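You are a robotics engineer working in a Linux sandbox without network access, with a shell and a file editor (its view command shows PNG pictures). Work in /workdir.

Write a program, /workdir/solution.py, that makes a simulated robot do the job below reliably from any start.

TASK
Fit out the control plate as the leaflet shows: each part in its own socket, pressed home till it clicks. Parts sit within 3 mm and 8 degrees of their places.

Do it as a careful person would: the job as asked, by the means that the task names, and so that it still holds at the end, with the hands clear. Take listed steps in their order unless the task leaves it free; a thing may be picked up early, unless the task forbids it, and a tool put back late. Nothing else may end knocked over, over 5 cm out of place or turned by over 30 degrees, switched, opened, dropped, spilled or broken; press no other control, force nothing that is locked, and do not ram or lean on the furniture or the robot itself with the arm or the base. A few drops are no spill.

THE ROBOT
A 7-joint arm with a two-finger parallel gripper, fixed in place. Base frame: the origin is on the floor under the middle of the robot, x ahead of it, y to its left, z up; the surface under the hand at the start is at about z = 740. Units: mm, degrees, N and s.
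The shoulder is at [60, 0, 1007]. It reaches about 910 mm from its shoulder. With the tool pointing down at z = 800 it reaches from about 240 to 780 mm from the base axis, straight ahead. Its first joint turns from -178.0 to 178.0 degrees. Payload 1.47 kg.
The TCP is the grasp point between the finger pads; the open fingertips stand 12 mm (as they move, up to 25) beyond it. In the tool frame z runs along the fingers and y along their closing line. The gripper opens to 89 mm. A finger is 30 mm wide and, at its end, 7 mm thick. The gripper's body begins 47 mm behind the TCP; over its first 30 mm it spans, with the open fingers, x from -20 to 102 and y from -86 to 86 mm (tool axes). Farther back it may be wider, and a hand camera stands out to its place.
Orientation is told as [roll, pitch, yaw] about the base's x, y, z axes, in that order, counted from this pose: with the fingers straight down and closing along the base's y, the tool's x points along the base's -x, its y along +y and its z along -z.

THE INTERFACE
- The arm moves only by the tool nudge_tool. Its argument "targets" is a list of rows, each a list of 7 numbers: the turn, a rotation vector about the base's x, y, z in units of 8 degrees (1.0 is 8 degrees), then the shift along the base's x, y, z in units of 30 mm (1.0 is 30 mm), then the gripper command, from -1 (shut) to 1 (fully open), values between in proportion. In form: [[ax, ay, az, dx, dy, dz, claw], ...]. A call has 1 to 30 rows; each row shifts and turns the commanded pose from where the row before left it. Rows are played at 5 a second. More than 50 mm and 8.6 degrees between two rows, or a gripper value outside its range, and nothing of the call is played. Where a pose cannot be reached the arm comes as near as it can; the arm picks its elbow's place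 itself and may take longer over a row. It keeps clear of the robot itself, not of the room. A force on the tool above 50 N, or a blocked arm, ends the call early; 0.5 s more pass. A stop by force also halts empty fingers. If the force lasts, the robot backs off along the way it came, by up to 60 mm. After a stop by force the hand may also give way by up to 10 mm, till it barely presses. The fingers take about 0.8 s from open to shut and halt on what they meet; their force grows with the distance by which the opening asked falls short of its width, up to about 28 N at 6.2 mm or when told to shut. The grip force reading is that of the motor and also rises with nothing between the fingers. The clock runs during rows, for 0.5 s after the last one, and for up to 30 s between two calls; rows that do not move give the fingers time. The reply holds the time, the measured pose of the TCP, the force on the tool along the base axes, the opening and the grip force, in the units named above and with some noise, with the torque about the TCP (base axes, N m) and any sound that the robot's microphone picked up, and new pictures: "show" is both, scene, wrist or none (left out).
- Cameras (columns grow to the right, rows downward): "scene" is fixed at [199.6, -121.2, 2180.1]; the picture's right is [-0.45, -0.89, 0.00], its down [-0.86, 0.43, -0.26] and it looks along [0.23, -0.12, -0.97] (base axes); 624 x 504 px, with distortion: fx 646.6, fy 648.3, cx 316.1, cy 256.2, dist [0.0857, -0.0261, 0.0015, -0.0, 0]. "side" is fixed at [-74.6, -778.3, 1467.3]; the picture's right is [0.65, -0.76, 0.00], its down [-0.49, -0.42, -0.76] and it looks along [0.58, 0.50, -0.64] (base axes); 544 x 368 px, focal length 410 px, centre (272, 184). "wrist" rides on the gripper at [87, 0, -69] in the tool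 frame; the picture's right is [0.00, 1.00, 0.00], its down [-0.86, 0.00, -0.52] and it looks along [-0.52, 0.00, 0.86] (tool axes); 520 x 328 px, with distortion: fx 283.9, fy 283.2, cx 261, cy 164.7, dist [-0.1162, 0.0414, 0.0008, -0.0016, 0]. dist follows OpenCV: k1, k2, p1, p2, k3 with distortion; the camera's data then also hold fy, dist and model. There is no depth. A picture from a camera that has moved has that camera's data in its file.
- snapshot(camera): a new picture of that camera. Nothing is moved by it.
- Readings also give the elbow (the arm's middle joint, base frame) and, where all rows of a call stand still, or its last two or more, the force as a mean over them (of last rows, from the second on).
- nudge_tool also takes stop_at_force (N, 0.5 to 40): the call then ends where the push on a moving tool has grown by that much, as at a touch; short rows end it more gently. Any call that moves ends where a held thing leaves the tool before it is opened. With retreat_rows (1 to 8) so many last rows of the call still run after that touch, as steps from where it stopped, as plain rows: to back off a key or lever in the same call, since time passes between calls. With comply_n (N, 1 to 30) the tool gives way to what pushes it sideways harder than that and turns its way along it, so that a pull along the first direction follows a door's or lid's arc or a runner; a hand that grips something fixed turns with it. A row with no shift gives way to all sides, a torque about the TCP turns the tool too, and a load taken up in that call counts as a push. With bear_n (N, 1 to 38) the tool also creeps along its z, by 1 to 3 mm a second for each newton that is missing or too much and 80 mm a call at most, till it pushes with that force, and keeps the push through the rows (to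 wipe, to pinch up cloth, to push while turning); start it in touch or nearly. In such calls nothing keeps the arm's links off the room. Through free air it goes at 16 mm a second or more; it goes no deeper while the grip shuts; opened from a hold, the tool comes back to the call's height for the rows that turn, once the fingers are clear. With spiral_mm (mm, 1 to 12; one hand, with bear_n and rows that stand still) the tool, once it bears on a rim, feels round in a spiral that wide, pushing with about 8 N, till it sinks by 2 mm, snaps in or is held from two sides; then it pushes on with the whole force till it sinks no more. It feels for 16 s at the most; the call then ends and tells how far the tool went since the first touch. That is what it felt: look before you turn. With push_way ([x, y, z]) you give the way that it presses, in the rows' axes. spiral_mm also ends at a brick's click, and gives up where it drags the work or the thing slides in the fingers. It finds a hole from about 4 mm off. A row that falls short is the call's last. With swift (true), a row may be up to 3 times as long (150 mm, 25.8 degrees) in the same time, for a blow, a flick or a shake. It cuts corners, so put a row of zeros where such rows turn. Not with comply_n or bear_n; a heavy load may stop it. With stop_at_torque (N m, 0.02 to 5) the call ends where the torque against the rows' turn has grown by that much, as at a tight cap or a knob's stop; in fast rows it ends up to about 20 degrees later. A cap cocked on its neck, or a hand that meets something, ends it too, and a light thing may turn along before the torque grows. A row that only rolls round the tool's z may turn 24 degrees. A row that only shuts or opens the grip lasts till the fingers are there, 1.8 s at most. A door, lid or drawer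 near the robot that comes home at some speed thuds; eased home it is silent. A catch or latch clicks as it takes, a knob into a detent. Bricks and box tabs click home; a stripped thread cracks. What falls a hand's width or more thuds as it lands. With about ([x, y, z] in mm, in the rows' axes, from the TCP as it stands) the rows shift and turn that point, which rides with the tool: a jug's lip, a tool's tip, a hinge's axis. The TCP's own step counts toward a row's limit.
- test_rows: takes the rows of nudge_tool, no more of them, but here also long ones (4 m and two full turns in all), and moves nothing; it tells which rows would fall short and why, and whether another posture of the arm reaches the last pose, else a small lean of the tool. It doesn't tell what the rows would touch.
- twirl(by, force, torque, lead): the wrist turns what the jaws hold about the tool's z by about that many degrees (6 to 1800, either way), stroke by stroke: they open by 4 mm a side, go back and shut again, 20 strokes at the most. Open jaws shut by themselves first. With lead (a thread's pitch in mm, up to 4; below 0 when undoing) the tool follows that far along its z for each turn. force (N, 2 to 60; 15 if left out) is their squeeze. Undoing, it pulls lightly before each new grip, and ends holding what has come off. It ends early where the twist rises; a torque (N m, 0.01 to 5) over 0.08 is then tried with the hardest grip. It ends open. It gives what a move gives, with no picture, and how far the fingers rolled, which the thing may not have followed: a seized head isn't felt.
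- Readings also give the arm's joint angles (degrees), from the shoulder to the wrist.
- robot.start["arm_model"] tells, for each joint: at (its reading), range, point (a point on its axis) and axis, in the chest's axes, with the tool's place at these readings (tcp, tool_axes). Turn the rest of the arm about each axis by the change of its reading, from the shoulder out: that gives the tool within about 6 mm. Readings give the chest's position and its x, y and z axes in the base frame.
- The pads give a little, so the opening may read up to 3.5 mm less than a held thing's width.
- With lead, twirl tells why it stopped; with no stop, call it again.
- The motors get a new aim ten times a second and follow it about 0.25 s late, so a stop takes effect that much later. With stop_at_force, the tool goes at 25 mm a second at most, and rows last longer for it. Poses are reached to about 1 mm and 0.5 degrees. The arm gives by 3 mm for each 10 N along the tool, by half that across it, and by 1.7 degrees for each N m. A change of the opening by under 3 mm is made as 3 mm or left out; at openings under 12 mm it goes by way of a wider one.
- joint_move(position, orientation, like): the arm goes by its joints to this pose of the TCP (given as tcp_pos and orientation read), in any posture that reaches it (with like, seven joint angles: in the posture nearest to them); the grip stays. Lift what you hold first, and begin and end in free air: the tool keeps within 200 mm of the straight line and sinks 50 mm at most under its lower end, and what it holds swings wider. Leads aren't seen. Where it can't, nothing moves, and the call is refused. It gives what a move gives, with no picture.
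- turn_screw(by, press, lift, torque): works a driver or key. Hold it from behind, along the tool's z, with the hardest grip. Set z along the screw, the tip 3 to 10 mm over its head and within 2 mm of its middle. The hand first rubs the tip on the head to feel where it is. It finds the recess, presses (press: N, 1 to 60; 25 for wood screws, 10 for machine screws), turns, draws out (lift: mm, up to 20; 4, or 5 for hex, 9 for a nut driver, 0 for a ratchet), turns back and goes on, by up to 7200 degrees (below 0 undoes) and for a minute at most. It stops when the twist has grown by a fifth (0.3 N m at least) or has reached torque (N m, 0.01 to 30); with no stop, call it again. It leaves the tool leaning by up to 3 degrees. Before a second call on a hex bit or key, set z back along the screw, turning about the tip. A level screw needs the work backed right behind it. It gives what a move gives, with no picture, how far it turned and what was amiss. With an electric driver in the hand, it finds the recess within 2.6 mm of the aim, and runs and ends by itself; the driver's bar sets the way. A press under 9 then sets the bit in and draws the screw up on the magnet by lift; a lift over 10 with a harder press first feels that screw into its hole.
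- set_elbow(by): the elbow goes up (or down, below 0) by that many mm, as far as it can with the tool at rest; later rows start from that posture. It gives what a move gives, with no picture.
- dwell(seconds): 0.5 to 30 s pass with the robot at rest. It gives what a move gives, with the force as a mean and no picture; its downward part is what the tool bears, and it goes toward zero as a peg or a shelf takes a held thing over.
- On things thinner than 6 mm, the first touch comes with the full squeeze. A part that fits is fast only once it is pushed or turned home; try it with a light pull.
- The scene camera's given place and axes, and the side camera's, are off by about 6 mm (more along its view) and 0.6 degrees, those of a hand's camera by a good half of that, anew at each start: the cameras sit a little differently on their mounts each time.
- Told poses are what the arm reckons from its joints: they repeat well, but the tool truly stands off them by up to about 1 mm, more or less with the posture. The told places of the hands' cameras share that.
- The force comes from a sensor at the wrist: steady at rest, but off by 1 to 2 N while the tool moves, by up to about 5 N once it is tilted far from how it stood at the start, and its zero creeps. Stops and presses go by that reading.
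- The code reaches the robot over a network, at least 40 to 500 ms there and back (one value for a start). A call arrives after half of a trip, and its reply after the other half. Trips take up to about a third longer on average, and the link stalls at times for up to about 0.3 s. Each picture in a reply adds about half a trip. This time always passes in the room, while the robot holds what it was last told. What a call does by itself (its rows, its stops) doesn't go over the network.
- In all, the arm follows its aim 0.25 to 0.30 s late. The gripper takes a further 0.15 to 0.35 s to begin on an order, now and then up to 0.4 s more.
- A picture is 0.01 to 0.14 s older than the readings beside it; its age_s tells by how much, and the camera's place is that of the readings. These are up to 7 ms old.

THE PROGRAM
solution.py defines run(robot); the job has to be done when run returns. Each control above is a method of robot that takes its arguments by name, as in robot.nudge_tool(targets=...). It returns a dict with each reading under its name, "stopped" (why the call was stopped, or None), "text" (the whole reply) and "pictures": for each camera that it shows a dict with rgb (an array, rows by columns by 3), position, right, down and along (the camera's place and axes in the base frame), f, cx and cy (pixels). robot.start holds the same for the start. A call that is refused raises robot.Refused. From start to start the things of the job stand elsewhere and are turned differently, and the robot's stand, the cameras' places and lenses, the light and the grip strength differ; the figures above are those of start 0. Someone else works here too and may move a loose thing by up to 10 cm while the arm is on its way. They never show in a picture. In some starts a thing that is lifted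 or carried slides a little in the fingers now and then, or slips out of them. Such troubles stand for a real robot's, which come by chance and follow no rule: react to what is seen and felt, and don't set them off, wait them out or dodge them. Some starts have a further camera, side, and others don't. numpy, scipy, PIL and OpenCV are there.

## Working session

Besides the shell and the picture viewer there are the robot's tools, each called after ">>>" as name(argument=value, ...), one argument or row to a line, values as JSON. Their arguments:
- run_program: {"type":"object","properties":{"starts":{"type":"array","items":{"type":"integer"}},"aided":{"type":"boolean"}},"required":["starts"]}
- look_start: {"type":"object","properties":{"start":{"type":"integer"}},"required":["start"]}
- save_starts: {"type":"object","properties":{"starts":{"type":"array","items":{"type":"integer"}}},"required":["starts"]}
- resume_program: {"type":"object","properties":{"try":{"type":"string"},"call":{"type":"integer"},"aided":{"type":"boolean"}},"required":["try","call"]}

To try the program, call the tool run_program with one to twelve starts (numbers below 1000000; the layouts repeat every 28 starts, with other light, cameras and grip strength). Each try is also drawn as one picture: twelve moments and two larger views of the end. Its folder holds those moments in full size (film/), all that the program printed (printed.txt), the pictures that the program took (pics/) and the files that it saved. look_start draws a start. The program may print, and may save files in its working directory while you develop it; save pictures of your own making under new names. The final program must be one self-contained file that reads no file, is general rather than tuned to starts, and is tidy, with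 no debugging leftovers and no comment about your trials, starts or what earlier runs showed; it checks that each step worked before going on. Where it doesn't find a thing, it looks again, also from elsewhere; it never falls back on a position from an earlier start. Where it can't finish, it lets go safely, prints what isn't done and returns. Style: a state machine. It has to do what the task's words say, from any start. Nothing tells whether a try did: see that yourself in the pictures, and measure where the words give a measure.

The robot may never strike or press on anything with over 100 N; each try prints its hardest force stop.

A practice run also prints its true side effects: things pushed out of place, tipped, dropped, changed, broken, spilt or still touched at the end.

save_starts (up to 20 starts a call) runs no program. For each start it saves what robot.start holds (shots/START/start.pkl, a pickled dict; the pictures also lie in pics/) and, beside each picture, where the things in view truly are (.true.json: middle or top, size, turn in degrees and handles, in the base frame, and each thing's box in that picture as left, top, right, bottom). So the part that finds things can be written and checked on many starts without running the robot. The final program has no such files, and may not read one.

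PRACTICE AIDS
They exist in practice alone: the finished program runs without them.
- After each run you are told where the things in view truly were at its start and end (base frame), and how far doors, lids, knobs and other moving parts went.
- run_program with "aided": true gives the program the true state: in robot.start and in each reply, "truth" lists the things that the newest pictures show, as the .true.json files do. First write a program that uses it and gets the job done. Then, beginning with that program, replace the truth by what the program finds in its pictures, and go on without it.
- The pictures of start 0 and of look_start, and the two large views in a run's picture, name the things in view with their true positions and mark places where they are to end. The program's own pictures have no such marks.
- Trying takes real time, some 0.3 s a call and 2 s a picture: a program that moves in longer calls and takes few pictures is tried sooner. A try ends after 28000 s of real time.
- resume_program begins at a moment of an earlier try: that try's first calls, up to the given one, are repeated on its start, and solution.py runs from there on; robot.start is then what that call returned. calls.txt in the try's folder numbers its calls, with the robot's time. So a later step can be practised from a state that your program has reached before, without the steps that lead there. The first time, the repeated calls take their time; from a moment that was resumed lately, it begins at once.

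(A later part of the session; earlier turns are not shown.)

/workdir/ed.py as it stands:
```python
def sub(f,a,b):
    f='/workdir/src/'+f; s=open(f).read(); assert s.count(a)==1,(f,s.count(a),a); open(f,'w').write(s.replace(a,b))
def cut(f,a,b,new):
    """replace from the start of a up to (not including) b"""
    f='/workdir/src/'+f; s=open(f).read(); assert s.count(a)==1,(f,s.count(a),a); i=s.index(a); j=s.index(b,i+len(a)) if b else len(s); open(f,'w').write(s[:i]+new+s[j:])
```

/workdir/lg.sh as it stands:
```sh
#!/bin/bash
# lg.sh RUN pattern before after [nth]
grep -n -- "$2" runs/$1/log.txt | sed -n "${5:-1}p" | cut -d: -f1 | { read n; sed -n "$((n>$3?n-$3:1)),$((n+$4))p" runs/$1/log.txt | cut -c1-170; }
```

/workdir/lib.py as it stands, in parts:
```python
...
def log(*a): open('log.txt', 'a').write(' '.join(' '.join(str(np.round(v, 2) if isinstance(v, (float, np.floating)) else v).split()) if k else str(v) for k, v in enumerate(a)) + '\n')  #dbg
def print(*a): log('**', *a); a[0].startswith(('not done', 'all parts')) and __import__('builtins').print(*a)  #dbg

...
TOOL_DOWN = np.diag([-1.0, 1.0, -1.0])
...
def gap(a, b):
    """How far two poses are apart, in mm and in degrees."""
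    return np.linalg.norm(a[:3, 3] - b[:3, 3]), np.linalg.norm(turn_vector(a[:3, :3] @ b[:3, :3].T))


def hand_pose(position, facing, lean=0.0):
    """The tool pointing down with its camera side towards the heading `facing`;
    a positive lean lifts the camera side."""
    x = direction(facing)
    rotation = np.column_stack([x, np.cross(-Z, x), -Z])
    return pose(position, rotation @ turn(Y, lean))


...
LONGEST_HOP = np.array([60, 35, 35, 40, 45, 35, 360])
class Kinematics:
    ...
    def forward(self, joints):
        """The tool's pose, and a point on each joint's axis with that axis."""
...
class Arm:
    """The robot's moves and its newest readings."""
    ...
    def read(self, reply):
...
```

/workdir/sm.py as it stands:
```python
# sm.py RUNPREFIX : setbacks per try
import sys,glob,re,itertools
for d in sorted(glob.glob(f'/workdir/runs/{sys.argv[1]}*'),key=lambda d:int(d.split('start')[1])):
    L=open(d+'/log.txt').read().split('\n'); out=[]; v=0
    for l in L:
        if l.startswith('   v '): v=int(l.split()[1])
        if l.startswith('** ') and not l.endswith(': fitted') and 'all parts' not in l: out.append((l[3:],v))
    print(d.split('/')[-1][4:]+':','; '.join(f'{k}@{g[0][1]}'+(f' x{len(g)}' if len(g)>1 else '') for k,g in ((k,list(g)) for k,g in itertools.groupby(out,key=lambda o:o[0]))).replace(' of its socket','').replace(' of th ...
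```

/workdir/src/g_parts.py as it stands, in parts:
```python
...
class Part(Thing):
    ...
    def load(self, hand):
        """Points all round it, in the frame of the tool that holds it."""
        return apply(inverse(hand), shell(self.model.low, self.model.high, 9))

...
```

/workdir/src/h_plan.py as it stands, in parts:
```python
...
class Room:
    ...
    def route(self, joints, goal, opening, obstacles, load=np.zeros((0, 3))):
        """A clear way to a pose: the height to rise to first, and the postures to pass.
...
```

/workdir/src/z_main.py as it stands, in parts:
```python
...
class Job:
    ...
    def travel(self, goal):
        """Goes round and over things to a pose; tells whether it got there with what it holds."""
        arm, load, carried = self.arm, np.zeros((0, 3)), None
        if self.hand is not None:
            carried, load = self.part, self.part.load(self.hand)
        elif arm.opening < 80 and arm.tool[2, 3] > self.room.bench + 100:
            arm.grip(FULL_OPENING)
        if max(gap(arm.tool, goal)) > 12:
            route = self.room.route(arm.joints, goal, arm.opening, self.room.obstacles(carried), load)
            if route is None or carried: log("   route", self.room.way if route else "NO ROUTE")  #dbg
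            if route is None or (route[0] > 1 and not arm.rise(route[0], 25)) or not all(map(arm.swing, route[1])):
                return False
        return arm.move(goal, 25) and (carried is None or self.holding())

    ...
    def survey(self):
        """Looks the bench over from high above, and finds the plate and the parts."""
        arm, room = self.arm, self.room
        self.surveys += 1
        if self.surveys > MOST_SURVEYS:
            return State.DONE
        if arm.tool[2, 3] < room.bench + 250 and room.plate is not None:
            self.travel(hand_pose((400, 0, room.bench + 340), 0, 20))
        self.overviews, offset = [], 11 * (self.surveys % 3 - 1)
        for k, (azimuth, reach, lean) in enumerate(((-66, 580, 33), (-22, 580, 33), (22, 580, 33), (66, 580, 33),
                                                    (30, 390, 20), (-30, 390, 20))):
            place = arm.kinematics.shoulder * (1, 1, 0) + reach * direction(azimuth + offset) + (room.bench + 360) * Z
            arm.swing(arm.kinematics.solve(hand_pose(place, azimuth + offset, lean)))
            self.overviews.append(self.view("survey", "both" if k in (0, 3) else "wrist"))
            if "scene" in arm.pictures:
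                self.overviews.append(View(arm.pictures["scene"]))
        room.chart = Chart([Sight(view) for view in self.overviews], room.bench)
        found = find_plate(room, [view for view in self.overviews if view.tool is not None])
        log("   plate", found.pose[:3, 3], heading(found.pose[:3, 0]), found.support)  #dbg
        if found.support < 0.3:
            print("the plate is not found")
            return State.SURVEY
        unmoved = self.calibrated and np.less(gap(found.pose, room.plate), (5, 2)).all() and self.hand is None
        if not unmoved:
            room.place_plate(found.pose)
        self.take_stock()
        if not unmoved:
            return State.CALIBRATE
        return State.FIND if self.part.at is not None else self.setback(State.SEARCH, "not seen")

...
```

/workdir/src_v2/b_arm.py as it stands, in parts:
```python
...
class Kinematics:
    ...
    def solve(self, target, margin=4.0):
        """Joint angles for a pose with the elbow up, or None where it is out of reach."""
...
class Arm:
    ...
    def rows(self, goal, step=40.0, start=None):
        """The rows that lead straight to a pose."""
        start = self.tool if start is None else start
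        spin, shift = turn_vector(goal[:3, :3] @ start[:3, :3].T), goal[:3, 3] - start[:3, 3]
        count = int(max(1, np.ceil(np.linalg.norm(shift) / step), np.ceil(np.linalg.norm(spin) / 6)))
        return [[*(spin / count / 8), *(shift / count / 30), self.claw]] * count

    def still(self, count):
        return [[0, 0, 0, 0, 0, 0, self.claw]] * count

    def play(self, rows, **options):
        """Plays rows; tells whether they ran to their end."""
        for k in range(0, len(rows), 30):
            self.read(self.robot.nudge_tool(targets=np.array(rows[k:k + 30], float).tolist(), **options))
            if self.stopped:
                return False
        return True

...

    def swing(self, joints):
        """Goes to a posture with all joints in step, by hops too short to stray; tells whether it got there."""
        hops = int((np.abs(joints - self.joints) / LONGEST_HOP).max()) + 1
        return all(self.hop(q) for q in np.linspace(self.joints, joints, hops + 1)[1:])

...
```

```bash
cd /workdir && grep "hop by rows" runs/01[345]*/log.txt | cut -c6-170; grep -c "HOP OFF" runs/01[45]*/log.txt | tr '\n' ' '; python3 -c "
import pickle;s=pickle.load(open('shots/0/start.pkl','rb'));print(s['arm_model']['range'])"; grep -h -i "refus" runs/015*/calls.txt | head
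```

```text
013_start16/log.txt:   hop by rows [-15.2 -1.4 -7. 155.5 -61.2 -0.7 -54.2] [-46.44 10.42 1.07 155.86 -67.9 -30.14 -26.58]
013_start2/log.txt:   hop by rows [ -45.9 -2.7 -4.4 147.7 -34.5 6.4 -140.2] [-22.51 5.81 -2.93 146.51 2. -14.32 -98.32]
014_start11/log.txt:   hop by rows [-47.7 18.9 1. 132. -37.8 -1.9 -43.4] [-62.37 21.38 -0. 132.13 -72.43 -19.7 -3.54]
014_start11/log.txt:   hop by rows [-17. 24.7 -0.1 125.2 -47. -2.8 -30.6] [ -20.99 23.71 -0. 124.6 -84.78 -2.25 -123.49]
014_start11/log.txt:   hop by rows [ -30.3 23.9 10.2 124.5 -87.2 1.3 -123.3] [-22.14 23.14 7.65 127.66 -52.07 -3.12 -68.15]
014_start4/log.txt:   hop by rows [-39.7 -4.1 1. 158.5 -32.8 9. 56.7] [-34.81 -0.61 -0. 167.38 2.17 -16.43 2.64]
014_start4/log.txt:   hop by rows [ -62.3 4. 18.5 143.1 -148.5 -4.5 145.1] [ -60.77 7.61 12.33 150.69 -112.87 -17.47 97.15]
014_start4/log.txt:   hop by rows [ -91.5 13.8 52.4 142.3 -156.7 -13. 146. ] [-59.23 11.23 6.17 158.29 -77.25 -30.43 49.21]
014_start4/log.txt:   hop by rows [-112.7 28.7 69.9 142.5 -160.4 -7.9 133.5] [-57.7 14.84 -0. 165.88 -41.62 -43.4 1.26]
014_start5/log.txt:   hop by rows [ 65.3 8.7 0.7 147.4 88. -14.8 -41.2] [ 74.4 18.99 0. 155.64 60.83 -39.83 -0.04]
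014_start5/log.txt:   hop by rows [ 64. 13. -0.6 143.7 76.5 -13.9 -49.1] [ 72.63 19.44 0. 153.36 63.21 -38.49 -10.83]
014_start8/log.txt:   hop by rows [-47.9 16.4 5.7 133.9 83.9 3.8 85.8] [-49.17 15.63 4.28 134.53 45.31 5.17 21.83]
014_start8/log.txt:   hop by rows [-31.8 22.5 -1.7 134.6 42.6 -22. -26.6] [-26.73 25.59 -0. 133.44 82.17 -32.29 19.08]
014_start9/log.txt:   hop by rows [-11.3 -0.1 4.3 159.9 -66.4 -17.5 21.1] [ 6.52 -6.7 0. 158.57 -26.97 8.55 1.48]
015_start38/log.txt:   hop by rows [-27.1 -24.1 0.5 144.8 1.1 52.3 18.9] [-24.12 -52.51 -0. 171.5 -0. 51.01 0. ]
015_start38/log.txt:   hop by rows [-69.7 5.3 0.9 154.3 -81. -16.3 35.9] [-77.17 17.9 -0. 159.48 -60.38 -41.34 -1.03]
015_start38/log.txt:   hop by rows [-32.1 -8.3 1.6 163.8 -43.2 -0.3 80.2] [-34.28 0.68 -0. 165.84 -6.67 -20.33 18.71]
015_start38/log.txt:   hop by rows [ -79.4 4.8 42.8 140.2 -164.5 -3. 172.9] [ -72.17 8.33 28.53 145.34 -124.31 -13.82 119.62]
015_start38/log.txt:   hop by rows [ -85.8 12.4 52.7 138.9 -168.7 -12.1 171. ] [-64.93 11.85 14.27 150.49 -84.12 -24.64 66.35]
015_start38/log.txt:   hop by rows [-102.9 25.7 66.3 134.8 -172.3 -10.1 158.4] [-57.7 15.38 -0. 155.63 -43.93 -35.46 13.07]
015_start38/log.txt:   hop by rows [-25.8 -17. 0.7 147.9 -0.1 43.9 -55.4] [-28.61 -42.25 -0. 166.98 0. 45.27 -0. ]
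015_start41/log.txt:   hop by rows [-54.4 7.2 -1.6 148.9 -88.3 -15.3 41.1] [-64.51 17.85 -0. 156.98 -61.6 -40.03 0.06]
015_start41/log.txt:   hop by rows [ 36.5 -1.3 -0.8 156.1 -20.4 8.5 8.5] [ 19.22 4.11 0. 157.57 -62.68 -15.23 26.36]
015_start42/log.txt:   hop by rows [ 45.6 16.3 10.6 133.3 71.6 3.5 97.5] [ 68.48 14.21 0. 144.3 75.11 -25.56 19.14]
015_start46/log.txt:   hop by rows [-14. 0.3 -7.9 166.3 44.3 -18.5 -15.8] [-39.39 -4.25 -0. 160.31 6.18 6.93 -1.41]
015_start47/log.txt:   hop by rows [ 44.8 6.6 1.3 172.5 53.8 -37.2 13.9] [ 59.48 21.17 0. 175.5 71.98 -63.98 18.35]
runs/014_start11/log.txt:7 runs/014_start3/log.txt:5 runs/014_start4/log.txt:8 runs/014_start5/log.txt:6 runs/014_start6/log.txt:16 runs/014_start7/log.txt:1 runs/014_start8/log.txt:4 runs/014_start9/log.txt:5 runs/015_start28/log.txt:0 runs/015_start29/log.txt:10 runs/015_start38/log.txt:13 runs/015_start40/log.txt:6 runs/015_start41/log.txt:27 runs/015_start42/log.txt:8 runs/015_start43/log.txt:0 runs/015_start45/log.txt:6 runs/015_start46/log.txt:17 runs/015_start47/log.txt:4 runs/015_start48/log.txt:12 runs/015_start49/log.txt:6 [[-175.0, 175.0], [-116.0, 118.0], [-175.0, 175.0], [-3.0, 181.0], [-175.0, 175.0], [-95.0, 178.0], [-175.0, 175.0]]
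```

```bash
cd /workdir && sed -n 478,492p runs/015_start38/calls.txt | cut -c1-260; sed -n 480,492p runs/015_start38/trace.txt | cut -c1-200
```

```text
478 753.8 s nudge_tool
479 755.2 s nudge_tool
480 756.6 s nudge_tool
481 757.8 s joint_move
482 759.2 s joint_move
483 760.5 s joint_move
484 761.8 s joint_move
485 763.6 s nudge_tool
486 765.4 s nudge_tool
487 767.0 s nudge_tool
488 769.1 s nudge_tool
489 770.9 s joint_move
490 772.5 s nudge_tool
491 774.2 s joint_move
492 775.8 s joint_move
479 755.2 [443.7  19.2 786.3] q[ -4.6   4.6  -1.9 148.8  61.4  33.2  51.4] F[-0.9  0.2  0.4] T[-0.06 -0.09 -0.1 ] o22.8  
480 756.6 [443.9  19.3 812.3] q[ -4.8  -0.4  -2.5 149.6  55.6  35.6  57.6] F[-0.9  0.2  0.3] T[-0.06 -0.09 -0.1 ] o22.8  
481 757.8 [409.7  -5.8 818.3] q[ -5.4 -10.2   0.3 158.5  35.5  26.9  67.1] F[-0.7  0.1  0. ] T[-0.02 -0.08 -0.05] o22.8  
482 759.2 [409.9 -75.5 824.3] q[-12.2 -12.8   0.3 163.7   6.   14.   69.4] F[-0.7  0.3  0. ] T[-0.04 -0.1  -0.01] o22.8  
483 760.5 [ 414.6 -122.   826.7] q[-21.3 -10.7   0.3 163.8 -17.3   7.1  73.7] F[-0.6  0.   0. ] T[-0.01 -0.08  0.01] o22.8  
484 761.8 [ 410.2 -145.5  823.9] q[-32.1  -8.3   1.6 163.8 -43.2  -0.3  80.2] F[-0.5  0.2  0.3] T[-0.01 -0.07  0.01] o22.8  
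485 763.6 [ 409.2 -217.6  821.2] q[ -79.4    4.8   42.8  140.2 -164.5   -3.   172.9] F[-0.7  0.4 -0.1] T[-0.04 -0.1  -0.01] o22.8  
486 765.4 [ 398.5 -152.7  799.3] q[ -85.8   12.4   52.7  138.9 -168.7  -12.1  171. ] F[-0.6  0.4 -0.1] T[-0.05 -0.1  -0.03] o22.8  
487 767.0 [ 431.6 -170.6  813.4] q[-102.9   25.7   66.3  134.8 -172.3  -10.1  158.4] F[-0.8  0.3  0. ] T[-0.03 -0.1  -0.06] o22.8  
488 769.1 [ 409.2 -286.2  817.7] q[-119.4   29.8   67.8  136.6 -163.2    3.1  125. ] F[-0.8  0.2  0.1] T[ 0.   -0.1  -0.01] o22.8  
489 770.9 [ 377.5 -187.2  779.2] q[-103.8   25.4   44.1  145.  -119.   -14.6   74.3] F[-0.2 -9.3 14.5] T[-0.43 -0.24 -0.13] o23.5  
490 772.5 [ 376.3 -178.6  802.7] q[ -96.7   17.8   38.8  144.  -122.4  -22.3   83.1] F[-0.6  0.3  0. ] T[-0.04 -0.07 -0.06] o23.5  
491 774.2 [ 421.2 -256.4  806.5] q[-85.4  14.8  31.3 144.5 -85.2 -10.8  50.4] F[-0.7  0.1 -0.1] T[-0.01 -0.1  -0.01] o23.1  
```

```bash
cd /workdir && cat build.py && cat > x7.py <<'E'
import builtins
PAIRS=[
([-15.2,-1.4,-7,155.5,-61.2,-0.7,-54.2],[-46.44,10.42,1.07,155.86,-67.9,-30.14,-26.58]),
([-47.7,18.9,1,132,-37.8,-1.9,-43.4],[-62.37,21.38,0,132.13,-72.43,-19.7,-3.54]),
([-17,24.7,-0.1,125.2,-47,-2.8,-30.6],[-20.99,23.71,0,124.6,-84.78,-2.25,-123.49]),
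([-39.7,-4.1,1,158.5,-32.8,9,56.7],[-34.81,-0.61,0,167.38,2.17,-16.43,2.64]),
([65.3,8.7,0.7,147.4,88,-14.8,-41.2],[74.4,18.99,0,155.64,60.83,-39.83,-0.04]),
([-11.3,-0.1,4.3,159.9,-66.4,-17.5,21.1],[6.52,-6.7,0,158.57,-26.97,8.55,1.48]),
([-27.1,-24.1,0.5,144.8,1.1,52.3,18.9],[-24.12,-52.51,0,171.5,0,51.01,0]),
([-32.1,-8.3,1.6,163.8,-43.2,-0.3,80.2],[-34.28,0.68,0,165.84,-6.67,-20.33,18.71]),
([45.6,16.3,10.6,133.3,71.6,3.5,97.5],[68.48,14.21,0,144.3,75.11,-25.56,19.14]),
([44.8,6.6,1.3,172.5,53.8,-37.2,13.9],[59.48,21.17,0,175.5,71.98,-63.98,18.35]),
]
def run(robot):
    arm=Arm(robot); P=builtins.print
    def jm(q,like=None):
        goal=arm.kinematics.forward(q)[0]
        angles=Rotation.from_matrix(goal[:3,:3]@TOOL_DOWN).as_euler("xyz",degrees=True)
        try:
            arm.read(robot.joint_move(position=goal[:3,3].tolist(),orientation=angles.tolist(),like=(q if like is None else like).tolist())); return 'ok '+str(arm.joints-q)
        except robot.Refused as e: return 'REFUSED '+str(e)[:200]
    def go(q):
        n=int((np.abs(q-arm.joints)/LONGEST_HOP).max())+1
        for k in np.linspace(arm.joints,q,n+1)[1:]:
            r=jm(k)
            if 'REF' in r: P('    on the way',k,r[:8])
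    up=np.array([0,-22,0,0,0,0,0.])
    for a,b in PAIRS:
        a,b=np.array(a,float),np.array(b,float)
        if a[1]>-20: a,b=a+up,b+up
        P('PAIR',a,b); go(a); P('  at',arm.joints-a)
        for s in (1,.85,.7,.5,.3):
            r=jm(a+s*(b-a)); P('  ',s,r)
            if 'ok' in r:
                if s<1: P('   then',jm(b))
                break
E
python3 build.py x7.py
```

```text
"""build.py [final|lib|X.py]: src -> solution.py (dev: keeps #dbg lines and src/dev_*.py; final: strips them)"""
import sys,glob,re
mode=sys.argv[1] if len(sys.argv)>1 else 'dev'
mods=sorted(glob.glob('/workdir/src/[a-z]_*.py'))
txt='\n\n'.join(open(m).read().strip('\n')+'\n' for m in mods)
open('/workdir/lib.py','w').write(txt)
if mode=='final':
    txt=''.join(l for l in txt.splitlines(True) if not l.rstrip().endswith('#dbg')).replace(' as refusal:',':')
    txt=re.sub(r'\n{4,}','\n\n\n',txt)
elif mode.endswith('.py'):
    for f in sys.argv[1:]: txt+='\n\n'+open(f).read()
if mode!='lib': open('/workdir/solution.py','w').write(txt)
```

>>> run_program(
  starts=[0],
)

```text
start 0: the program ran to its end; ended at 55 s after 36 calls; force stops 0; side effects: none; picture: runs/016_start0/film.png
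truly, at the start (base frame, mm): control plate middle [584.0, -251.0, 762.0], turned -91.0 degrees; control box middle [407.0, -108.0, 767.0], turned 50.0 degrees; orange relay middle [442.0, -341.0, 751.0], turned 166.0 degrees; blue relay middle [366.0, -572.0, 751.0], turned 42.0 degrees; yellow relay middle [715.0, -228.0, 751.0], turned -72.0 degrees; flame card middle [617.0, 16.0, 770.0], turned -98.0 degrees; green terminal plug middle [645.0, 150.0, 748.0], turned 83.0 degrees; brown terminal plug middle [719.0, -132.0, 748.0], turned -124.0 degrees; white terminal plug middle [389.0, -10.0, 748.0], turned 157.0 degrees; ceramic fuse middle [523.0, -570.0, 747.0], turned -120.0 degrees; ceramic fuse middle [437.0, -245.0, 747.0], turned -6.0 degrees; fuse cover middle [402.0, -461.0, 753.0], turned -142.0 degrees; red lamp lens middle [557.0, -626.0, 749.0], turned -154.0 degrees; green lamp lens middle [403.0, -199.0, 749.0], turned -24.0 degrees; timer knob middle [743.0, -75.0, 749.0], turned 88.0 degrees; plug block middle [621.0, 48.0, 746.0], turned -98.0 degrees
truly, at the end (base frame, mm): control plate middle [584.0, -251.0, 762.0], turned -91.0 degrees; control box middle [407.0, -108.0, 767.0], turned 50.0 degrees; orange relay middle [442.0, -341.0, 751.0], turned 166.0 degrees; blue relay middle [366.0, -572.0, 751.0], turned 42.0 degrees; yellow relay middle [715.0, -228.0, 751.0], turned -72.0 degrees; flame card middle [617.0, 16.0, 770.0], turned -98.0 degrees; green terminal plug middle [645.0, 150.0, 748.0], turned 83.0 degrees; brown terminal plug middle [719.0, -132.0, 748.0], turned -124.0 degrees; white terminal plug middle [389.0, -10.0, 748.0], turned 157.0 degrees; ceramic fuse middle [523.0, -570.0, 747.0], turned -120.0 degrees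; ceramic fuse middle [437.0, -245.0, 747.0], turned -6.0 degrees; fuse cover middle [402.0, -461.0, 753.0], turned -142.0 degrees; red lamp lens middle [557.0, -626.0, 749.0], turned -154.0 degrees; green lamp lens middle [403.0, -199.0, 749.0], turned -24.0 degrees; timer knob middle [743.0, -75.0, 749.0], turned 88.0 degrees; plug block middle [621.0, 48.0, 746.0], turned -98.0 degrees
PAIR [-15.2 -23.4  -7.  155.5 -61.2  -0.7 -54.2] [-46.44 -11.58   1.07 155.86 -67.9  -30.14 -26.58]
  at [-0.6  0.   0.3  0.  -1.  -0.4  0.7]
   1 ok [-0.26 -0.02  0.03 -0.26 -1.    0.04  0.88]
PAIR [-47.7  -3.1   1.  132.  -37.8  -1.9 -43.4] [-62.37  -0.62   0.   132.13 -72.43 -19.7   -3.54]
  at [ 3.2  0.1 -3.5  0.  -1.3 -0.5  1. ]
   1 ok [ 12.27  -0.48 -11.8    1.47   4.63   0.1   -4.76]
PAIR [-17.    2.7  -0.1 125.2 -47.   -2.8 -30.6] [ -20.99    1.71    0.    124.6   -84.78   -2.25 -123.49]
  at [-12.6   0.1  12.6  -0.5  -3.3   0.7   3. ]
   1 ok [-10.81  -0.01  11.     0.3    1.08   0.25  -1.21]
PAIR [-39.7 -26.1   1.  158.5 -32.8   9.   56.7] [-34.81 -22.61   0.   167.38   2.17 -16.43   2.64]
  at [-1.7 -0.2  1.9  0.4  1.2 -0.6 -0.6]
   1 ok [-0.49  0.11  0.8   0.12  0.73 -0.47 -0.14]
PAIR [ 65.3 -13.3   0.7 147.4  88.  -14.8 -41.2] [ 74.4   -3.01   0.   155.64  60.83 -39.83  -0.04]
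  at [-2.7 -0.2  2.6  0.9 -2.8  0.4  3.1]
   1 ok [-6.6  -0.19  6.7  -0.14  0.47  0.53 -0.16]
PAIR [-11.3 -22.1   4.3 159.9 -66.4 -17.5  21.1] [  6.52 -28.7    0.   158.57 -26.97   8.55   1.48]
  at [ 0.5 -0.1 -0.5  0.7  2.  -0.4 -2.1]
   1 ok [-0.32  0.    0.3   0.13  0.47 -0.25 -0.48]
PAIR [-27.1 -24.1   0.5 144.8   1.1  52.3  18.9] [-24.12 -52.51   0.   171.5    0.    51.01   0.  ]
  at [ 0.8 -0.2 -0.7  0.2 -0.2 -0.2  0.2]
   1 REFUSED it found no way there; nothing moved
   0.85 REFUSED it found no way there; nothing moved
   0.7 REFUSED it found no way there; nothing moved
   0.5 ok [ 0.31  0.01 -0.15  0.05 -0.35 -0.05  0.35]
   then REFUSED it found no way there; nothing moved
PAIR [-32.1 -30.3   1.6 163.8 -43.2  -0.3  80.2] [-34.28 -21.32   0.   165.84  -6.67 -20.33  18.71]
  at [-0.3  0.   0.5  0.1  1.  -0.1 -0.4]
   1 ok [ 1.18 -0.08 -1.2   0.16  0.17 -0.17 -0.51]
PAIR [ 45.6  -5.7  10.6 133.3  71.6   3.5  97.5] [ 68.48  -7.79   0.   144.3   75.11 -25.56  19.14]
  at [-3.7  0.2  3.9 -0.3  1.8  0.2 -1.4]
   1 ok [-4.08 -0.21  3.8   0.2  -0.31  0.76  0.46]
PAIR [ 44.8 -15.4   1.3 172.5  53.8 -37.2  13.9] [ 59.48  -0.83   0.   175.5   71.98 -63.98  18.35]
  at [-1.9 -0.2  1.6  0.3 -0.9  0.3  0.6]
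   1 REFUSED it found no way there; nothing moved
   0.85 REFUSED it found no way there; nothing moved
   0.7 ok [-2.18  0.2   2.21  0.   -0.13 -0.05  0.29]
   then REFUSED it found no way there; nothing moved
```

```bash
cd /workdir && python3 - <<'E'
from ed import *
cut('b_arm.py','    def swing(self, joints):',None,'''    def swing(self, postures):
        """Passes postures with all joints in step, by hops too short to stray; tells whether it got to the last."""
        stops = [self.joints]
        for joints in postures:
            stops.extend(np.linspace(stops[-1], joints, int((np.abs(joints - stops[-1]) / LONGEST_HOP).max()) + 2)[1:])
        return all(itertools.starmap(self.hop, itertools.pairwise(stops)))

    def hop(self, start, end):
        """Goes from one posture to the next. Where the arm has picked another posture for itself,
        or will not go by its joints, the tool still takes the same way."""
        way = [self.kinematics.forward(q)[0] for q in np.linspace(start, end, int(np.abs(end - start).max() / 5) + 2)[1:]]
        if np.abs(self.joints - start).max() > 30 or not self.joint_move(way[-1], end):
            log("   hop by rows", self.joints, end)  #dbg
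            self.play([row for a, b in itertools.pairwise([self.tool, *way]) for row in self.rows(b, 20, a)] + self.still(1))
        if np.abs(end - self.joints).max() > 20 and not self.stopped: log("   HOP OFF", end, self.joints)  #dbg
        return not self.stopped and gap(self.tool, way[-1])[0] < 10

    def joint_move(self, goal, like):
        angles = Rotation.from_matrix(goal[:3, :3] @ TOOL_DOWN).as_euler("xyz", degrees=True)
        try:
            self.read(self.robot.joint_move(position=goal[:3, 3].tolist(), orientation=angles.tolist(), like=like.tolist()))
        except self.robot.Refused:
            return False
        return True
''')
sub('z_main.py','not all(map(arm.swing, route[1]))','not arm.swing(route[1])')
sub('z_main.py','arm.swing(arm.kinematics.solve(hand_pose(place, azimuth + offset, lean)))','arm.swing([arm.kinematics.solve(hand_pose(place, azimuth + offset, lean))])')
E
python3 build.py; ./lg.sh 015_start28 "slipped out" 14 30
```

```text
   v 20 key
   found [-0.26 0.08 0.43] 179.72 up [ 0.01 -0. 1. ] 0.76 0.45 rival -0.12 key 
141 #70 PLAN flame card
   move [616. 16. 746.] 0 32.0 12.0 24.0 fit
141 #70 APPROACH flame card
   v 21 approach
   found [ 0.33 0.33 -0.13] 0.61 up [ 0.01 -0. 1. ] 0.67 0.55 rival -1.22 key 
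147 #73 GRASP flame card
   grip [-0.24 -0.54 0.17] 12.0 27.5 [0. 0. 0.4]
157 #78 CARRY flame card
   route (90, 2, [[-267, 31], [-1, 46]])
   ~ 160.9 None the held thing left the tool; the commanded pose is now the [ 634.5 -209.6 892.1]
160 #80 LOST flame card
   lost after 5.0 height 90.42 on plate [-41.37 49.66 151.55] 0.0
** flame card: slipped out of the fingers
164 #82 FIND flame card
   v 22 find
   found [-33.53 95.11 -18.73] 102.75 up [-1. -0. -0.] 0.65 0.59 rival -0.25 key 
   v 23 key
   found [ 15.74 -25.14 43.95] 0.27 up [-1. -0. 0.] 0.78 0.48 rival -0.25 key 
177 #89 PLAN flame card
** flame card: no way to take it
177 #89 FIND flame card
```

>>> run_program(
  starts=[28,51,52,53,54,55],
  aided=true,
)

```text
start 28: the program ran to its end; ended at 1558 s after 879 calls; force stops 0; side effects: none; picture: runs/017_start28/film.png
truly, at the start (base frame, mm): control plate middle [584.0, -251.0, 762.0], turned -91.0 degrees; control box middle [407.0, -108.0, 767.0], turned 50.0 degrees; orange relay middle [442.0, -341.0, 751.0], turned 166.0 degrees; blue relay middle [366.0, -572.0, 751.0], turned 42.0 degrees; yellow relay middle [715.0, -228.0, 751.0], turned -72.0 degrees; flame card middle [617.0, 16.0, 770.0], turned -98.0 degrees; green terminal plug middle [645.0, 150.0, 748.0], turned 83.0 degrees; brown terminal plug middle [719.0, -132.0, 748.0], turned -124.0 degrees; white terminal plug middle [389.0, -10.0, 748.0], turned 157.0 degrees; ceramic fuse middle [523.0, -570.0, 747.0], turned -120.0 degrees; ceramic fuse middle [437.0, -245.0, 747.0], turned -6.0 degrees; fuse cover middle [402.0, -461.0, 753.0], turned -142.0 degrees; red lamp lens middle [557.0, -626.0, 749.0], turned -154.0 degrees; green lamp lens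 middle [403.0, -199.0, 749.0], turned -24.0 degrees; timer knob middle [743.0, -75.0, 749.0], turned 88.0 degrees; plug block middle [621.0, 48.0, 746.0], turned -98.0 degrees
truly, at the end (base frame, mm): control plate middle [584.0, -251.0, 762.0], turned -91.0 degrees; control box middle [630.0, -194.0, 781.0], turned -91.0 degrees; orange relay middle [629.0, -290.0, 777.0], turned -91.0 degrees; blue relay middle [629.0, -331.0, 777.0], turned -91.0 degrees; yellow relay middle [628.0, -372.0, 777.0], turned -91.0 degrees; flame card middle [630.0, -251.0, 779.0], turned -91.0 degrees; green terminal plug middle [535.0, -143.0, 767.0], turned -91.0 degrees; brown terminal plug middle [535.0, -192.0, 767.0], turned -90.0 degrees; white terminal plug middle [534.0, -231.0, 767.0], turned -91.0 degrees; ceramic fuse middle [523.0, -290.0, 769.0], turned -91.0 degrees; ceramic fuse middle [548.0, -290.0, 769.0], turned -91.0 degrees; fuse cover middle [535.0, -289.0, 769.0], turned -91.0 degrees; red lamp lens middle [554.0, -345.0, 768.0], turned -175.0 degrees; green lamp lens middle [516.0, -344.0, 768.0], turned -82.0 degrees; timer knob middle [535.0, -375.0, 769.0], turned -91.0 degrees; plug block middle [621.0, 48.0, 746.0], turned -98.0 degrees
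all parts are fitted

start 51: the program ran to its end; ended at 1753 s after 903 calls; force stops 0; side effects: none; picture: runs/017_start51/film.png
truly, at the start (base frame, mm): control plate middle [534.0, -198.0, 762.0], turned -87.0 degrees; control box middle [684.0, -14.0, 767.0], turned 81.0 degrees; orange relay middle [690.0, -505.0, 751.0], turned 134.0 degrees; blue relay middle [352.0, -278.0, 751.0], turned -12.0 degrees; yellow relay middle [674.0, -244.0, 751.0], turned -104.0 degrees; flame card middle [534.0, 80.0, 770.0], turned -92.0 degrees; green terminal plug middle [440.0, 219.0, 748.0], turned 76.0 degrees; brown terminal plug middle [389.0, -121.0, 748.0], turned 166.0 degrees; white terminal plug middle [732.0, 62.0, 748.0], turned -99.0 degrees; ceramic fuse middle [296.0, -501.0, 747.0], turned 45.0 degrees; ceramic fuse middle [312.0, -357.0, 747.0], turned -36.0 degrees; fuse cover middle [509.0, -512.0, 753.0], turned 57.0 degrees; red lamp lens middle [404.0, -593.0, 749.0], turned 13.0 degrees; green lamp lens middle [492.0, -6.0, 749.0], turned 174.0 degrees; timer knob middle [327.0, -3.0, 749.0], turned 30.0 degrees
truly, at the end (base frame, mm): control plate middle [534.0, -198.0, 762.0], turned -87.0 degrees; control box middle [577.0, -138.0, 781.0], turned -87.0 degrees; orange relay middle [582.0, -234.0, 777.0], turned -87.0 degrees; blue relay middle [584.0, -274.0, 777.0], turned -87.0 degrees; yellow relay middle [586.0, -315.0, 777.0], turned -87.0 degrees; flame card middle [580.0, -195.0, 779.0], turned -87.0 degrees; green terminal plug middle [479.0, -93.0, 767.0], turned -87.0 degrees; brown terminal plug middle [482.0, -142.0, 767.0], turned -88.0 degrees; white terminal plug middle [483.0, -180.0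, 767.0], turned -87.0 degrees; ceramic fuse middle [500.0, -238.0, 769.0], turned 93.0 degrees; ceramic fuse middle [476.0, -240.0, 769.0], turned -87.0 degrees; fuse cover middle [488.0, -239.0, 769.0], turned 93.0 degrees; red lamp lens middle [511.0, -293.0, 768.0], turned -25.0 degrees; green lamp lens middle [473.0, -295.0, 768.0], turned 77.0 degrees; timer knob middle [493.0, -325.0, 769.0], turned -88.0 degrees; plug block middle [535.0, 113.0, 746.0], turned -92.0 degrees
all parts are fitted

start 52: the program ran to its end; ended at 1235 s after 752 calls; force stops 0; side effects: none; picture: runs/017_start52/film.png
truly, at the start (base frame, mm): control plate middle [559.0, -233.0, 762.0], turned -88.0 degrees; control box middle [660.0, 117.0, 767.0], turned 110.0 degrees; orange relay middle [382.0, -110.0, 751.0], turned 52.0 degrees; blue relay middle [416.0, -190.0, 751.0], turned -105.0 degrees; yellow relay middle [392.0, -631.0, 751.0], turned -79.0 degrees; flame card middle [535.0, 42.0, 770.0], turned -90.0 degrees; green terminal plug middle [305.0, -66.0, 748.0], turned 49.0 degrees; brown terminal plug middle [462.0, -14.0, 748.0], turned 19.0 degrees; white terminal plug middle [328.0, -145.0, 748.0], turned 12.0 degrees; ceramic fuse middle [355.0, -333.0, 747.0], turned 134.0 degrees; ceramic fuse middle [459.0, -460.0, 747.0], turned -170.0 degrees; fuse cover middle [668.0, -543.0, 753.0], turned 34.0 degrees; red lamp lens middle [745.0, -401.0, 749.0], turned 177.0 degrees; green lamp lens middle [411.0, 89.0, 749.0], turned 66.0 degrees; timer knob middle [662.0, -57.0, 749.0], turned 164.0 degrees; plug block middle [535.0, 75.0, 746.0], turned -90.0 degrees
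truly, at the end (base frame, mm): control plate middle [559.0, -233.0, 762.0], turned -88.0 degrees; control box middle [602.0, -173.0, 781.0], turned -88.0 degrees; orange relay middle [606.0, -269.0, 777.0], turned -88.0 degrees; blue relay middle [608.0, -310.0, 777.0], turned -88.0 degrees; yellow relay middle [609.0, -351.0, 777.0], turned -88.0 degrees; flame card middle [605.0, -230.0, 779.0], turned -88.0 degrees; green terminal plug middle [505.0, -127.0, 767.0], turned -88.0 degrees; brown terminal plug middle [507.0, -177.0, 767.0], turned -88.0 degrees; white terminal plug middle [508.0, -215.0, 767.0], turned -88.0 degrees; ceramic fuse middle [500.0, -275.0, 770.0], turned 92.0 degrees; ceramic fuse middle [525.0, -273.0, 769.0], turned 92.0 degrees; fuse cover middle [512.0, -274.0, 769.0], turned 92.0 degrees; red lamp lens middle [535.0, -328.0, 768.0], turned 129.0 degrees; green lamp lens middle [497.0, -329.0, 768.0], turned -33.0 degrees; timer knob middle [517.0, -359.0, 769.0], turned -90.0 degrees; plug block middle [535.0, 75.0, 746.0], turned -90.0 degrees
all parts are fitted

start 53: the program ran to its end; ended at 1559 s after 890 calls; force stops 0; side effects: none; picture: runs/017_start53/film.png
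truly, at the start (base frame, mm): control plate middle [385.0, -203.0, 762.0], turned -8.0 degrees; control box middle [390.0, -31.0, 767.0], turned -9.0 degrees; orange relay middle [514.0, -530.0, 751.0], turned -4.0 degrees; blue relay middle [322.0, -514.0, 751.0], turned 146.0 degrees; yellow relay middle [490.0, -592.0, 751.0], turned -109.0 degrees; flame card middle [538.0, 77.0, 770.0], turned -93.0 degrees; green terminal plug middle [697.0, -199.0, 748.0], turned -19.0 degrees; brown terminal plug middle [460.0, 14.0, 748.0], turned 3.0 degrees; white terminal plug middle [607.0, -47.0, 748.0], turned -89.0 degrees; ceramic fuse middle [648.0, -279.0, 747.0], turned -42.0 degrees; ceramic fuse middle [634.0, -341.0, 747.0], turned -139.0 degrees; fuse cover middle [430.0, -385.0, 753.0], turned -26.0 degrees; red lamp lens middle [707.0, -384.0, 749.0], turned 70.0 degrees; green lamp lens middle [591.0, 2.0, 749.0], turned -2.0 degrees; timer knob middle [371.0, 137.0, 749.0], turned -60.0 degrees; fuse cradle middle [560.0, -445.0, 744.0], turned -90.0 degrees
truly, at the end (base frame, mm): control plate middle [385.0, -203.0, 762.0], turned -8.0 degrees; control box middle [334.0, -149.0, 780.0], turned -8.0 degrees; orange relay middle [429.0, -164.0, 777.0], turned -8.0 degrees; blue relay middle [470.0, -170.0, 777.0], turned -8.0 degrees; yellow relay middle [510.0, -176.0, 777.0], turned -8.0 degrees; flame card middle [391.0, -157.0, 779.0], turned -8.0 degrees; green terminal plug middle [271.0, -237.0, 767.0], turned -8.0 degrees; brown terminal plug middle [321.0, -244.0, 767.0], turned -8.0 degrees; white terminal plug middle [357.0, -250.0, 767.0], turned -8.0 degrees; ceramic fuse middle [415.0, -269.0, 769.0], turned -8.0 degrees; ceramic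 fuse middle [419.0, -244.0, 769.0], turned 172.0 degrees; fuse cover middle [416.0, -257.0, 769.0], turned -8.0 degrees; red lamp lens middle [474.0, -245.0, 768.0], turned 118.0 degrees; green lamp lens middle [468.0, -283.0, 768.0], turned -26.0 degrees; timer knob middle [502.0, -268.0, 769.0], turned -10.0 degrees; plug block middle [539.0, 110.0, 746.0], turned -93.0 degrees
all parts are fitted

start 54: the program ran to its end; ended at 1921 s after 1158 calls; force stops 0; side effects: none; picture: runs/017_start54/film.png
truly, at the start (base frame, mm): control plate middle [649.0, -97.0, 762.0], turned -90.0 degrees; control box middle [586.0, 353.0, 767.0], turned 131.0 degrees; orange relay middle [692.0, -482.0, 751.0], turned -178.0 degrees; blue relay middle [467.0, -121.0, 751.0], turned 173.0 degrees; yellow relay middle [740.0, -278.0, 751.0], turned 27.0 degrees; flame card middle [635.0, 192.0, 770.0], turned -90.0 degrees; green terminal plug middle [755.0, 170.0, 748.0], turned -97.0 degrees; brown terminal plug middle [570.0, 105.0, 748.0], turned 96.0 degrees; white terminal plug middle [437.0, 97.0, 748.0], turned -35.0 degrees; ceramic fuse middle [452.0, -289.0, 747.0], turned 51.0 degrees; ceramic fuse middle [764.0, -35.0, 747.0], turned 81.0 degrees; fuse cover middle [498.0, -372.0, 753.0], turned -177.0 degrees; red lamp lens middle [573.0, -395.0, 749.0], turned 109.0 degrees; green lamp lens middle [824.0, 231.0, 749.0], turned 31.0 degrees; timer knob middle [887.0, 169.0, 749.0], turned -174.0 degrees; plug block middle [635.0, 225.0, 746.0], turned -90.0 degrees
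truly, at the end (base frame, mm): control plate middle [649.0, -97.0, 762.0], turned -90.0 degrees; control box middle [696.0, -39.0, 780.0], turned -90.0 degrees; orange relay middle [695.0, -135.0, 777.0], turned -90.0 degrees; blue relay middle [694.0, -176.0, 777.0], turned -90.0 degrees; yellow relay middle [694.0, -217.0, 777.0], turned -90.0 degrees; flame card middle [696.0, -96.0, 779.0], turned -90.0 degrees; green terminal plug middle [600.0, 12.0, 767.0], turned -90.0 degrees; brown terminal plug middle [600.0, -38.0, 767.0], turned -90.0 degrees; white terminal plug middle [599.0, -77.0, 767.0], turned -90.0 degrees; ceramic fuse middle [588.0, -136.0, 769.0], turned -90.0 degrees; ceramic fuse middle [613.0, -135.0, 769.0], turned 90.0 degrees; fuse cover middle [601.0, -136.0, 769.0], turned 90.0 degrees; red lamp lens middle [621.0, -191.0, 768.0], turned 68.0 degrees; green lamp lens middle [583.0, -190.0, 768.0], turned -71.0 degrees; timer knob middle [601.0, -222.0, 769.0], turned -89.0 degrees; plug block middle [635.0, 225.0, 746.0], turned -90.0 degrees
all parts are fitted

start 55: the program ran to its end; ended at 1602 s after 870 calls; force stops 0; side effects: none; picture: runs/017_start55/film.png
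truly, at the start (base frame, mm): control plate middle [530.0, -123.0, 762.0], turned -152.0 degrees; control box middle [444.0, 74.0, 767.0], turned 122.0 degrees; orange relay middle [755.0, -192.0, 751.0], turned -62.0 degrees; blue relay middle [451.0, -552.0, 751.0], turned 143.0 degrees; yellow relay middle [496.0, -314.0, 751.0], turned 175.0 degrees; flame card middle [585.0, 142.0, 770.0], turned -90.0 degrees; green terminal plug middle [604.0, 294.0, 748.0], turned -150.0 degrees; brown terminal plug middle [467.0, 154.0, 748.0], turned 51.0 degrees; white terminal plug middle [569.0, 97.0, 748.0], turned 17.0 degrees; ceramic fuse middle [724.0, -258.0, 747.0], turned 85.0 degrees; ceramic fuse middle [374.0, -366.0, 747.0], turned 180.0 degrees; fuse cover middle [694.0, -432.0, 753.0], turned -178.0 degrees; red lamp lens middle [585.0, -435.0, 749.0], turned 138.0 degrees; green lamp lens middle [767.0, -24.0, 749.0], turned 115.0 degrees; timer knob middle [839.0, 192.0, 749.0], turned 146.0 degrees
truly, at the end (base frame, mm): control plate middle [530.0, -123.0, 762.0], turned -152.0 degrees; control box middle [603.0, -136.0, 781.0], turned -152.0 degrees; orange relay middle [518.0, -181.0, 777.0], turned -152.0 degrees; blue relay middle [482.0, -200.0, 777.0], turned -152.0 degrees; yellow relay middle [446.0, -219.0, 777.0], turned -152.0 degrees; flame card middle [553.0, -163.0, 779.0], turned -152.0 degrees; green terminal plug middle [603.0, -28.0, 767.0], turned -152.0 degrees; brown terminal plug middle [559.0, -51.0, 767.0], turned -152.0 degrees; white terminal plug middle [525.0, -69.0, 767.0], turned -152.0 degrees; ceramic fuse middle [468.0, -87.0, 770.0], turned -152.0 degrees; ceramic fuse middle [480.0, -109.0, 769.0], turned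 -152.0 degrees; fuse cover middle [473.0, -98.0, 769.0], turned -152.0 degrees; red lamp lens middle [434.0, -142.0, 768.0], turned -163.0 degrees; green lamp lens middle [416.0, -108.0, 768.0], turned 101.0 degrees; timer knob middle [398.0, -140.0, 769.0], turned -149.0 degrees; plug block middle [585.0, 175.0, 746.0], turned -90.0 degrees
all parts are fitted
```

```bash
cd /workdir && python3 sm.py 017; ./lg.sh 017_start28 "card: slipped out" 8 60; grep "hop by rows\|HOP OFF" runs/017*/log.txt | cut -c6-150
```

```text
start28: blue relay: slipped out@31; yellow relay: not gripped as meant@42; fuse 2: stayed on the rim@82 x5; fuse 2: does not go into its socket@87 | presses 0
start51: flame card: slipped out@21; fuse 1: stayed on the rim@95 x2 | presses 0
start52: control box: has moved@16; fuse 1: stayed on the rim@66 | presses 0
start53: orange relay: not gripped as meant@25; blue relay: slipped out@38; green plug: slid@56; white plug: has moved@70 x2; white plug: stayed on the rim@77 x5; white plug: does not go into its socket@82; white plug: stayed on the rim@87 x2; fuse 1: stayed on the rim@93; red lens: not gripped as meant@105 | presses 0
start54: white plug: slipped out@59 x2; white plug: slid@66 x5; fuse 1: stayed on the rim@121 | presses 0
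start55: control box: has moved@16; green plug: stayed on the rim@50; brown plug: stayed on the rim@59; fuse 1: stayed on the rim@72 x5; fuse 1: does not go into its socket@77; fuse 1: stayed on the rim@82; fuse 2: stayed on the rim@87 | presses 0
0 #0 SURVEY 
   v 2 survey
   v 3 survey
   v 4 survey
   v 6 survey
   v 7 survey
   v 8 survey
   plate [ 583.4 -251.33 740.95] -90.48 0.73
   stock flame card:0.00
   fixtures 0.46/0.50 0.55/0.70 0.47/0.63 strangers 0
25 #14 CALIBRATE 
   v 9 plate
   v 10 plate
   v 11 plate
   v 12 plate
   v 13 plate
   v 14 plate
   calib 6 [-2.37 -2.28 -0.22 -0.26 0.24 -0.15] [ 584.53 -250.6 740.87] -90.26 0.77
   stock flame card:0.00
   fixtures 0.50/0.54 0.56/0.76 0.47/0.66 strangers 0
67 #34 CHOOSE 
67 #34 FIND control box
   v 15 find
   found [0.37 2.03 0.13] 0.56 up [-0. 0. 1.] 0.83 0.74 rival -0.66 key 
81 #38 PLAN control box
   move [ 407. -108. 741.] 0 72.0 52.0 64.0 fit
81 #38 APPROACH control box
   v 16 approach
   found [ 0.2 0.13 -0.1 ] 0.13 up [-0. 0. 1.] 0.85 0.72 rival -1.57 key 
86 #41 GRASP control box
   grip [ 0.24 0.29 -0.34] 52.1 26.3 [-0.1 0.1 0.3]
96 #46 CARRY control box
   route (70, 3, [[-143, -178], [-185, 46], [-58, 46]])
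   v 17 held
   held [ 0.43 0.13 -0.06 0.05 0.41 -0.11] 0.75 0.85
   plate [ 0.26 -0.03 0.11] 0.2 0.78 1444
106 #52 INSERT control box
   ready [-0.51 -0.08 11.17] aim [-0.28 0.1 0. ]
   ~ 113.2 snap  [ 630.7 -192.8 804.2]
   pushed [-0.31 0.02 0.37] [-2.6 0.9 13.7] 1
122 #59 CHECK control box
   v 18 check
   seen 0.59 0.63 0.72 0.91 True
** control box: fitted
125 #61 CHOOSE control box
125 #61 FIND flame card
   v 19 find
   found [ 1.77 -2.87 -0.14] 3.33 up [ 0.01 -0. 1. ] 0.75 0.73 rival -0.02 key 
   v 20 key
   found [-0.12 0.01 -0.16] 0.36 up [ 0.01 -0. 1. ] 0.75 0.69 rival -0.18 key 
135 #67 PLAN flame card
   move [617. 15. 746.] 0 32.0 12.0 24.0 fit
135 #67 APPROACH flame card
   v 21 approach
   found [-0.12 0.4 -0. ] 0.53 up [ 0.01 -0. 1. ] 0.67 0.62 rival -1.3 key 
141 #70 GRASP flame card
   grip [-0.1 -0.15 -0.44] 12.0 26.8 [0.1 0.1 0.4]
154 #77 CARRY flame card
   route (90, 3, [[-267, 31], [-185, 31], [-1, 46]])
   v 22 held
017_start51/log.txt:   hop by rows [-15.2 -2. 3. 147.2 -57.2 -3.3 -69.1] [-29.53 -22.07 -0. 170.98 -85.05 -18.3 -16.27]
017_start52/log.txt:   hop by rows [-24.4 -15.8 -0.4 146.2 -0.6 44.4 -56.6] [-28.2 -42.62 -0. 166.98 -0. 45.64 0. ]
017_start53/log.txt:   hop by rows [-13.8 19.8 7. 130.7 -39.9 1.9 -51.8] [ -11.43 19.29 -0. 128.76 -84.71 5.79 -141.03]
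017_start53/log.txt:   hop by rows [ 7. 25.7 -0.7 128.4 36.3 -18.2 -2.2] [ 12.04 27.75 0. 128.49 76.3 -26.76 43.99]
017_start54/log.txt:   hop by rows [ 4.2 24.1 0.6 124.5 -43.3 -0.9 -83.8] [ -6.32 20.19 -0. 129.12 -81.07 -13.08 -31.73]
017_start54/log.txt:   HOP OFF [ -6.32 20.19 -0. 129.12 -81.07 -13.08 -31.73] [-11.9 18.3 9.8 137.8 -41.8 -12.3 -70. ]
017_start54/log.txt:   hop by rows [-11.9 18.3 9.8 137.8 -41.8 -12.3 -70. ] [-15.69 17.34 -0. 143.86 -63.64 -28.65 -34.07]
017_start54/log.txt:   HOP OFF [-15.69 17.34 -0. 143.86 -63.64 -28.65 -34.07] [-46.1 19.1 32.8 147.4 -50.3 -21.5 -51.2]
017_start54/log.txt:   hop by rows [-46.1 19.1 32.8 147.4 -50.3 -21.5 -51.2] [-28.25 21.92 -0. 151.87 -64.69 -45.96 -21.8 ]
017_start54/log.txt:   HOP OFF [-28.25 21.92 -0. 151.87 -64.69 -45.96 -21.8 ] [-64.3 25.8 36.3 154.8 -58.2 -33.8 -35.4]
017_start54/log.txt:   hop by rows [-64.3 25.8 36.3 154.8 -58.2 -33.8 -35.4] [-42.63 34.87 -0. 155.38 -69.49 -63.12 -11.09]
017_start54/log.txt:   HOP OFF [-42.63 34.87 -0. 155.38 -69.49 -63.12 -11.09] [-78.5 40.2 30.7 158. -69.7 -43.9 -22.6]
017_start54/log.txt:   hop by rows [-29.3 7.8 -0.1 149.2 -85.9 -15.2 38.5] [-38.08 18.33 -0. 156.81 -61.4 -40.11 -0.38]
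017_start54/log.txt:   hop by rows [-29.2 8. -0.3 148.6 -87.9 -15.2 40.3] [-38.25 18.41 -0. 156.71 -61.73 -40.1 -0.25]
017_start54/log.txt:   hop by rows [-29.3 7.9 -0.2 149.6 -84.3 -15.2 36.6] [-38.17 18.56 -0. 156.68 -61.58 -40.17 -0.44]
017_start54/log.txt:   hop by rows [-28.3 8.2 -1.3 147.8 -90.7 -15.2 43. ] [-38.25 18.4 -0. 156.71 -61.83 -40.01 -0.3 ]
017_start54/log.txt:   hop by rows [-28.7 7.7 -0.8 148.8 -87.7 -15.1 40. ] [-38.43 18.29 -0. 156.76 -62.06 -40.09 -0.13]
```

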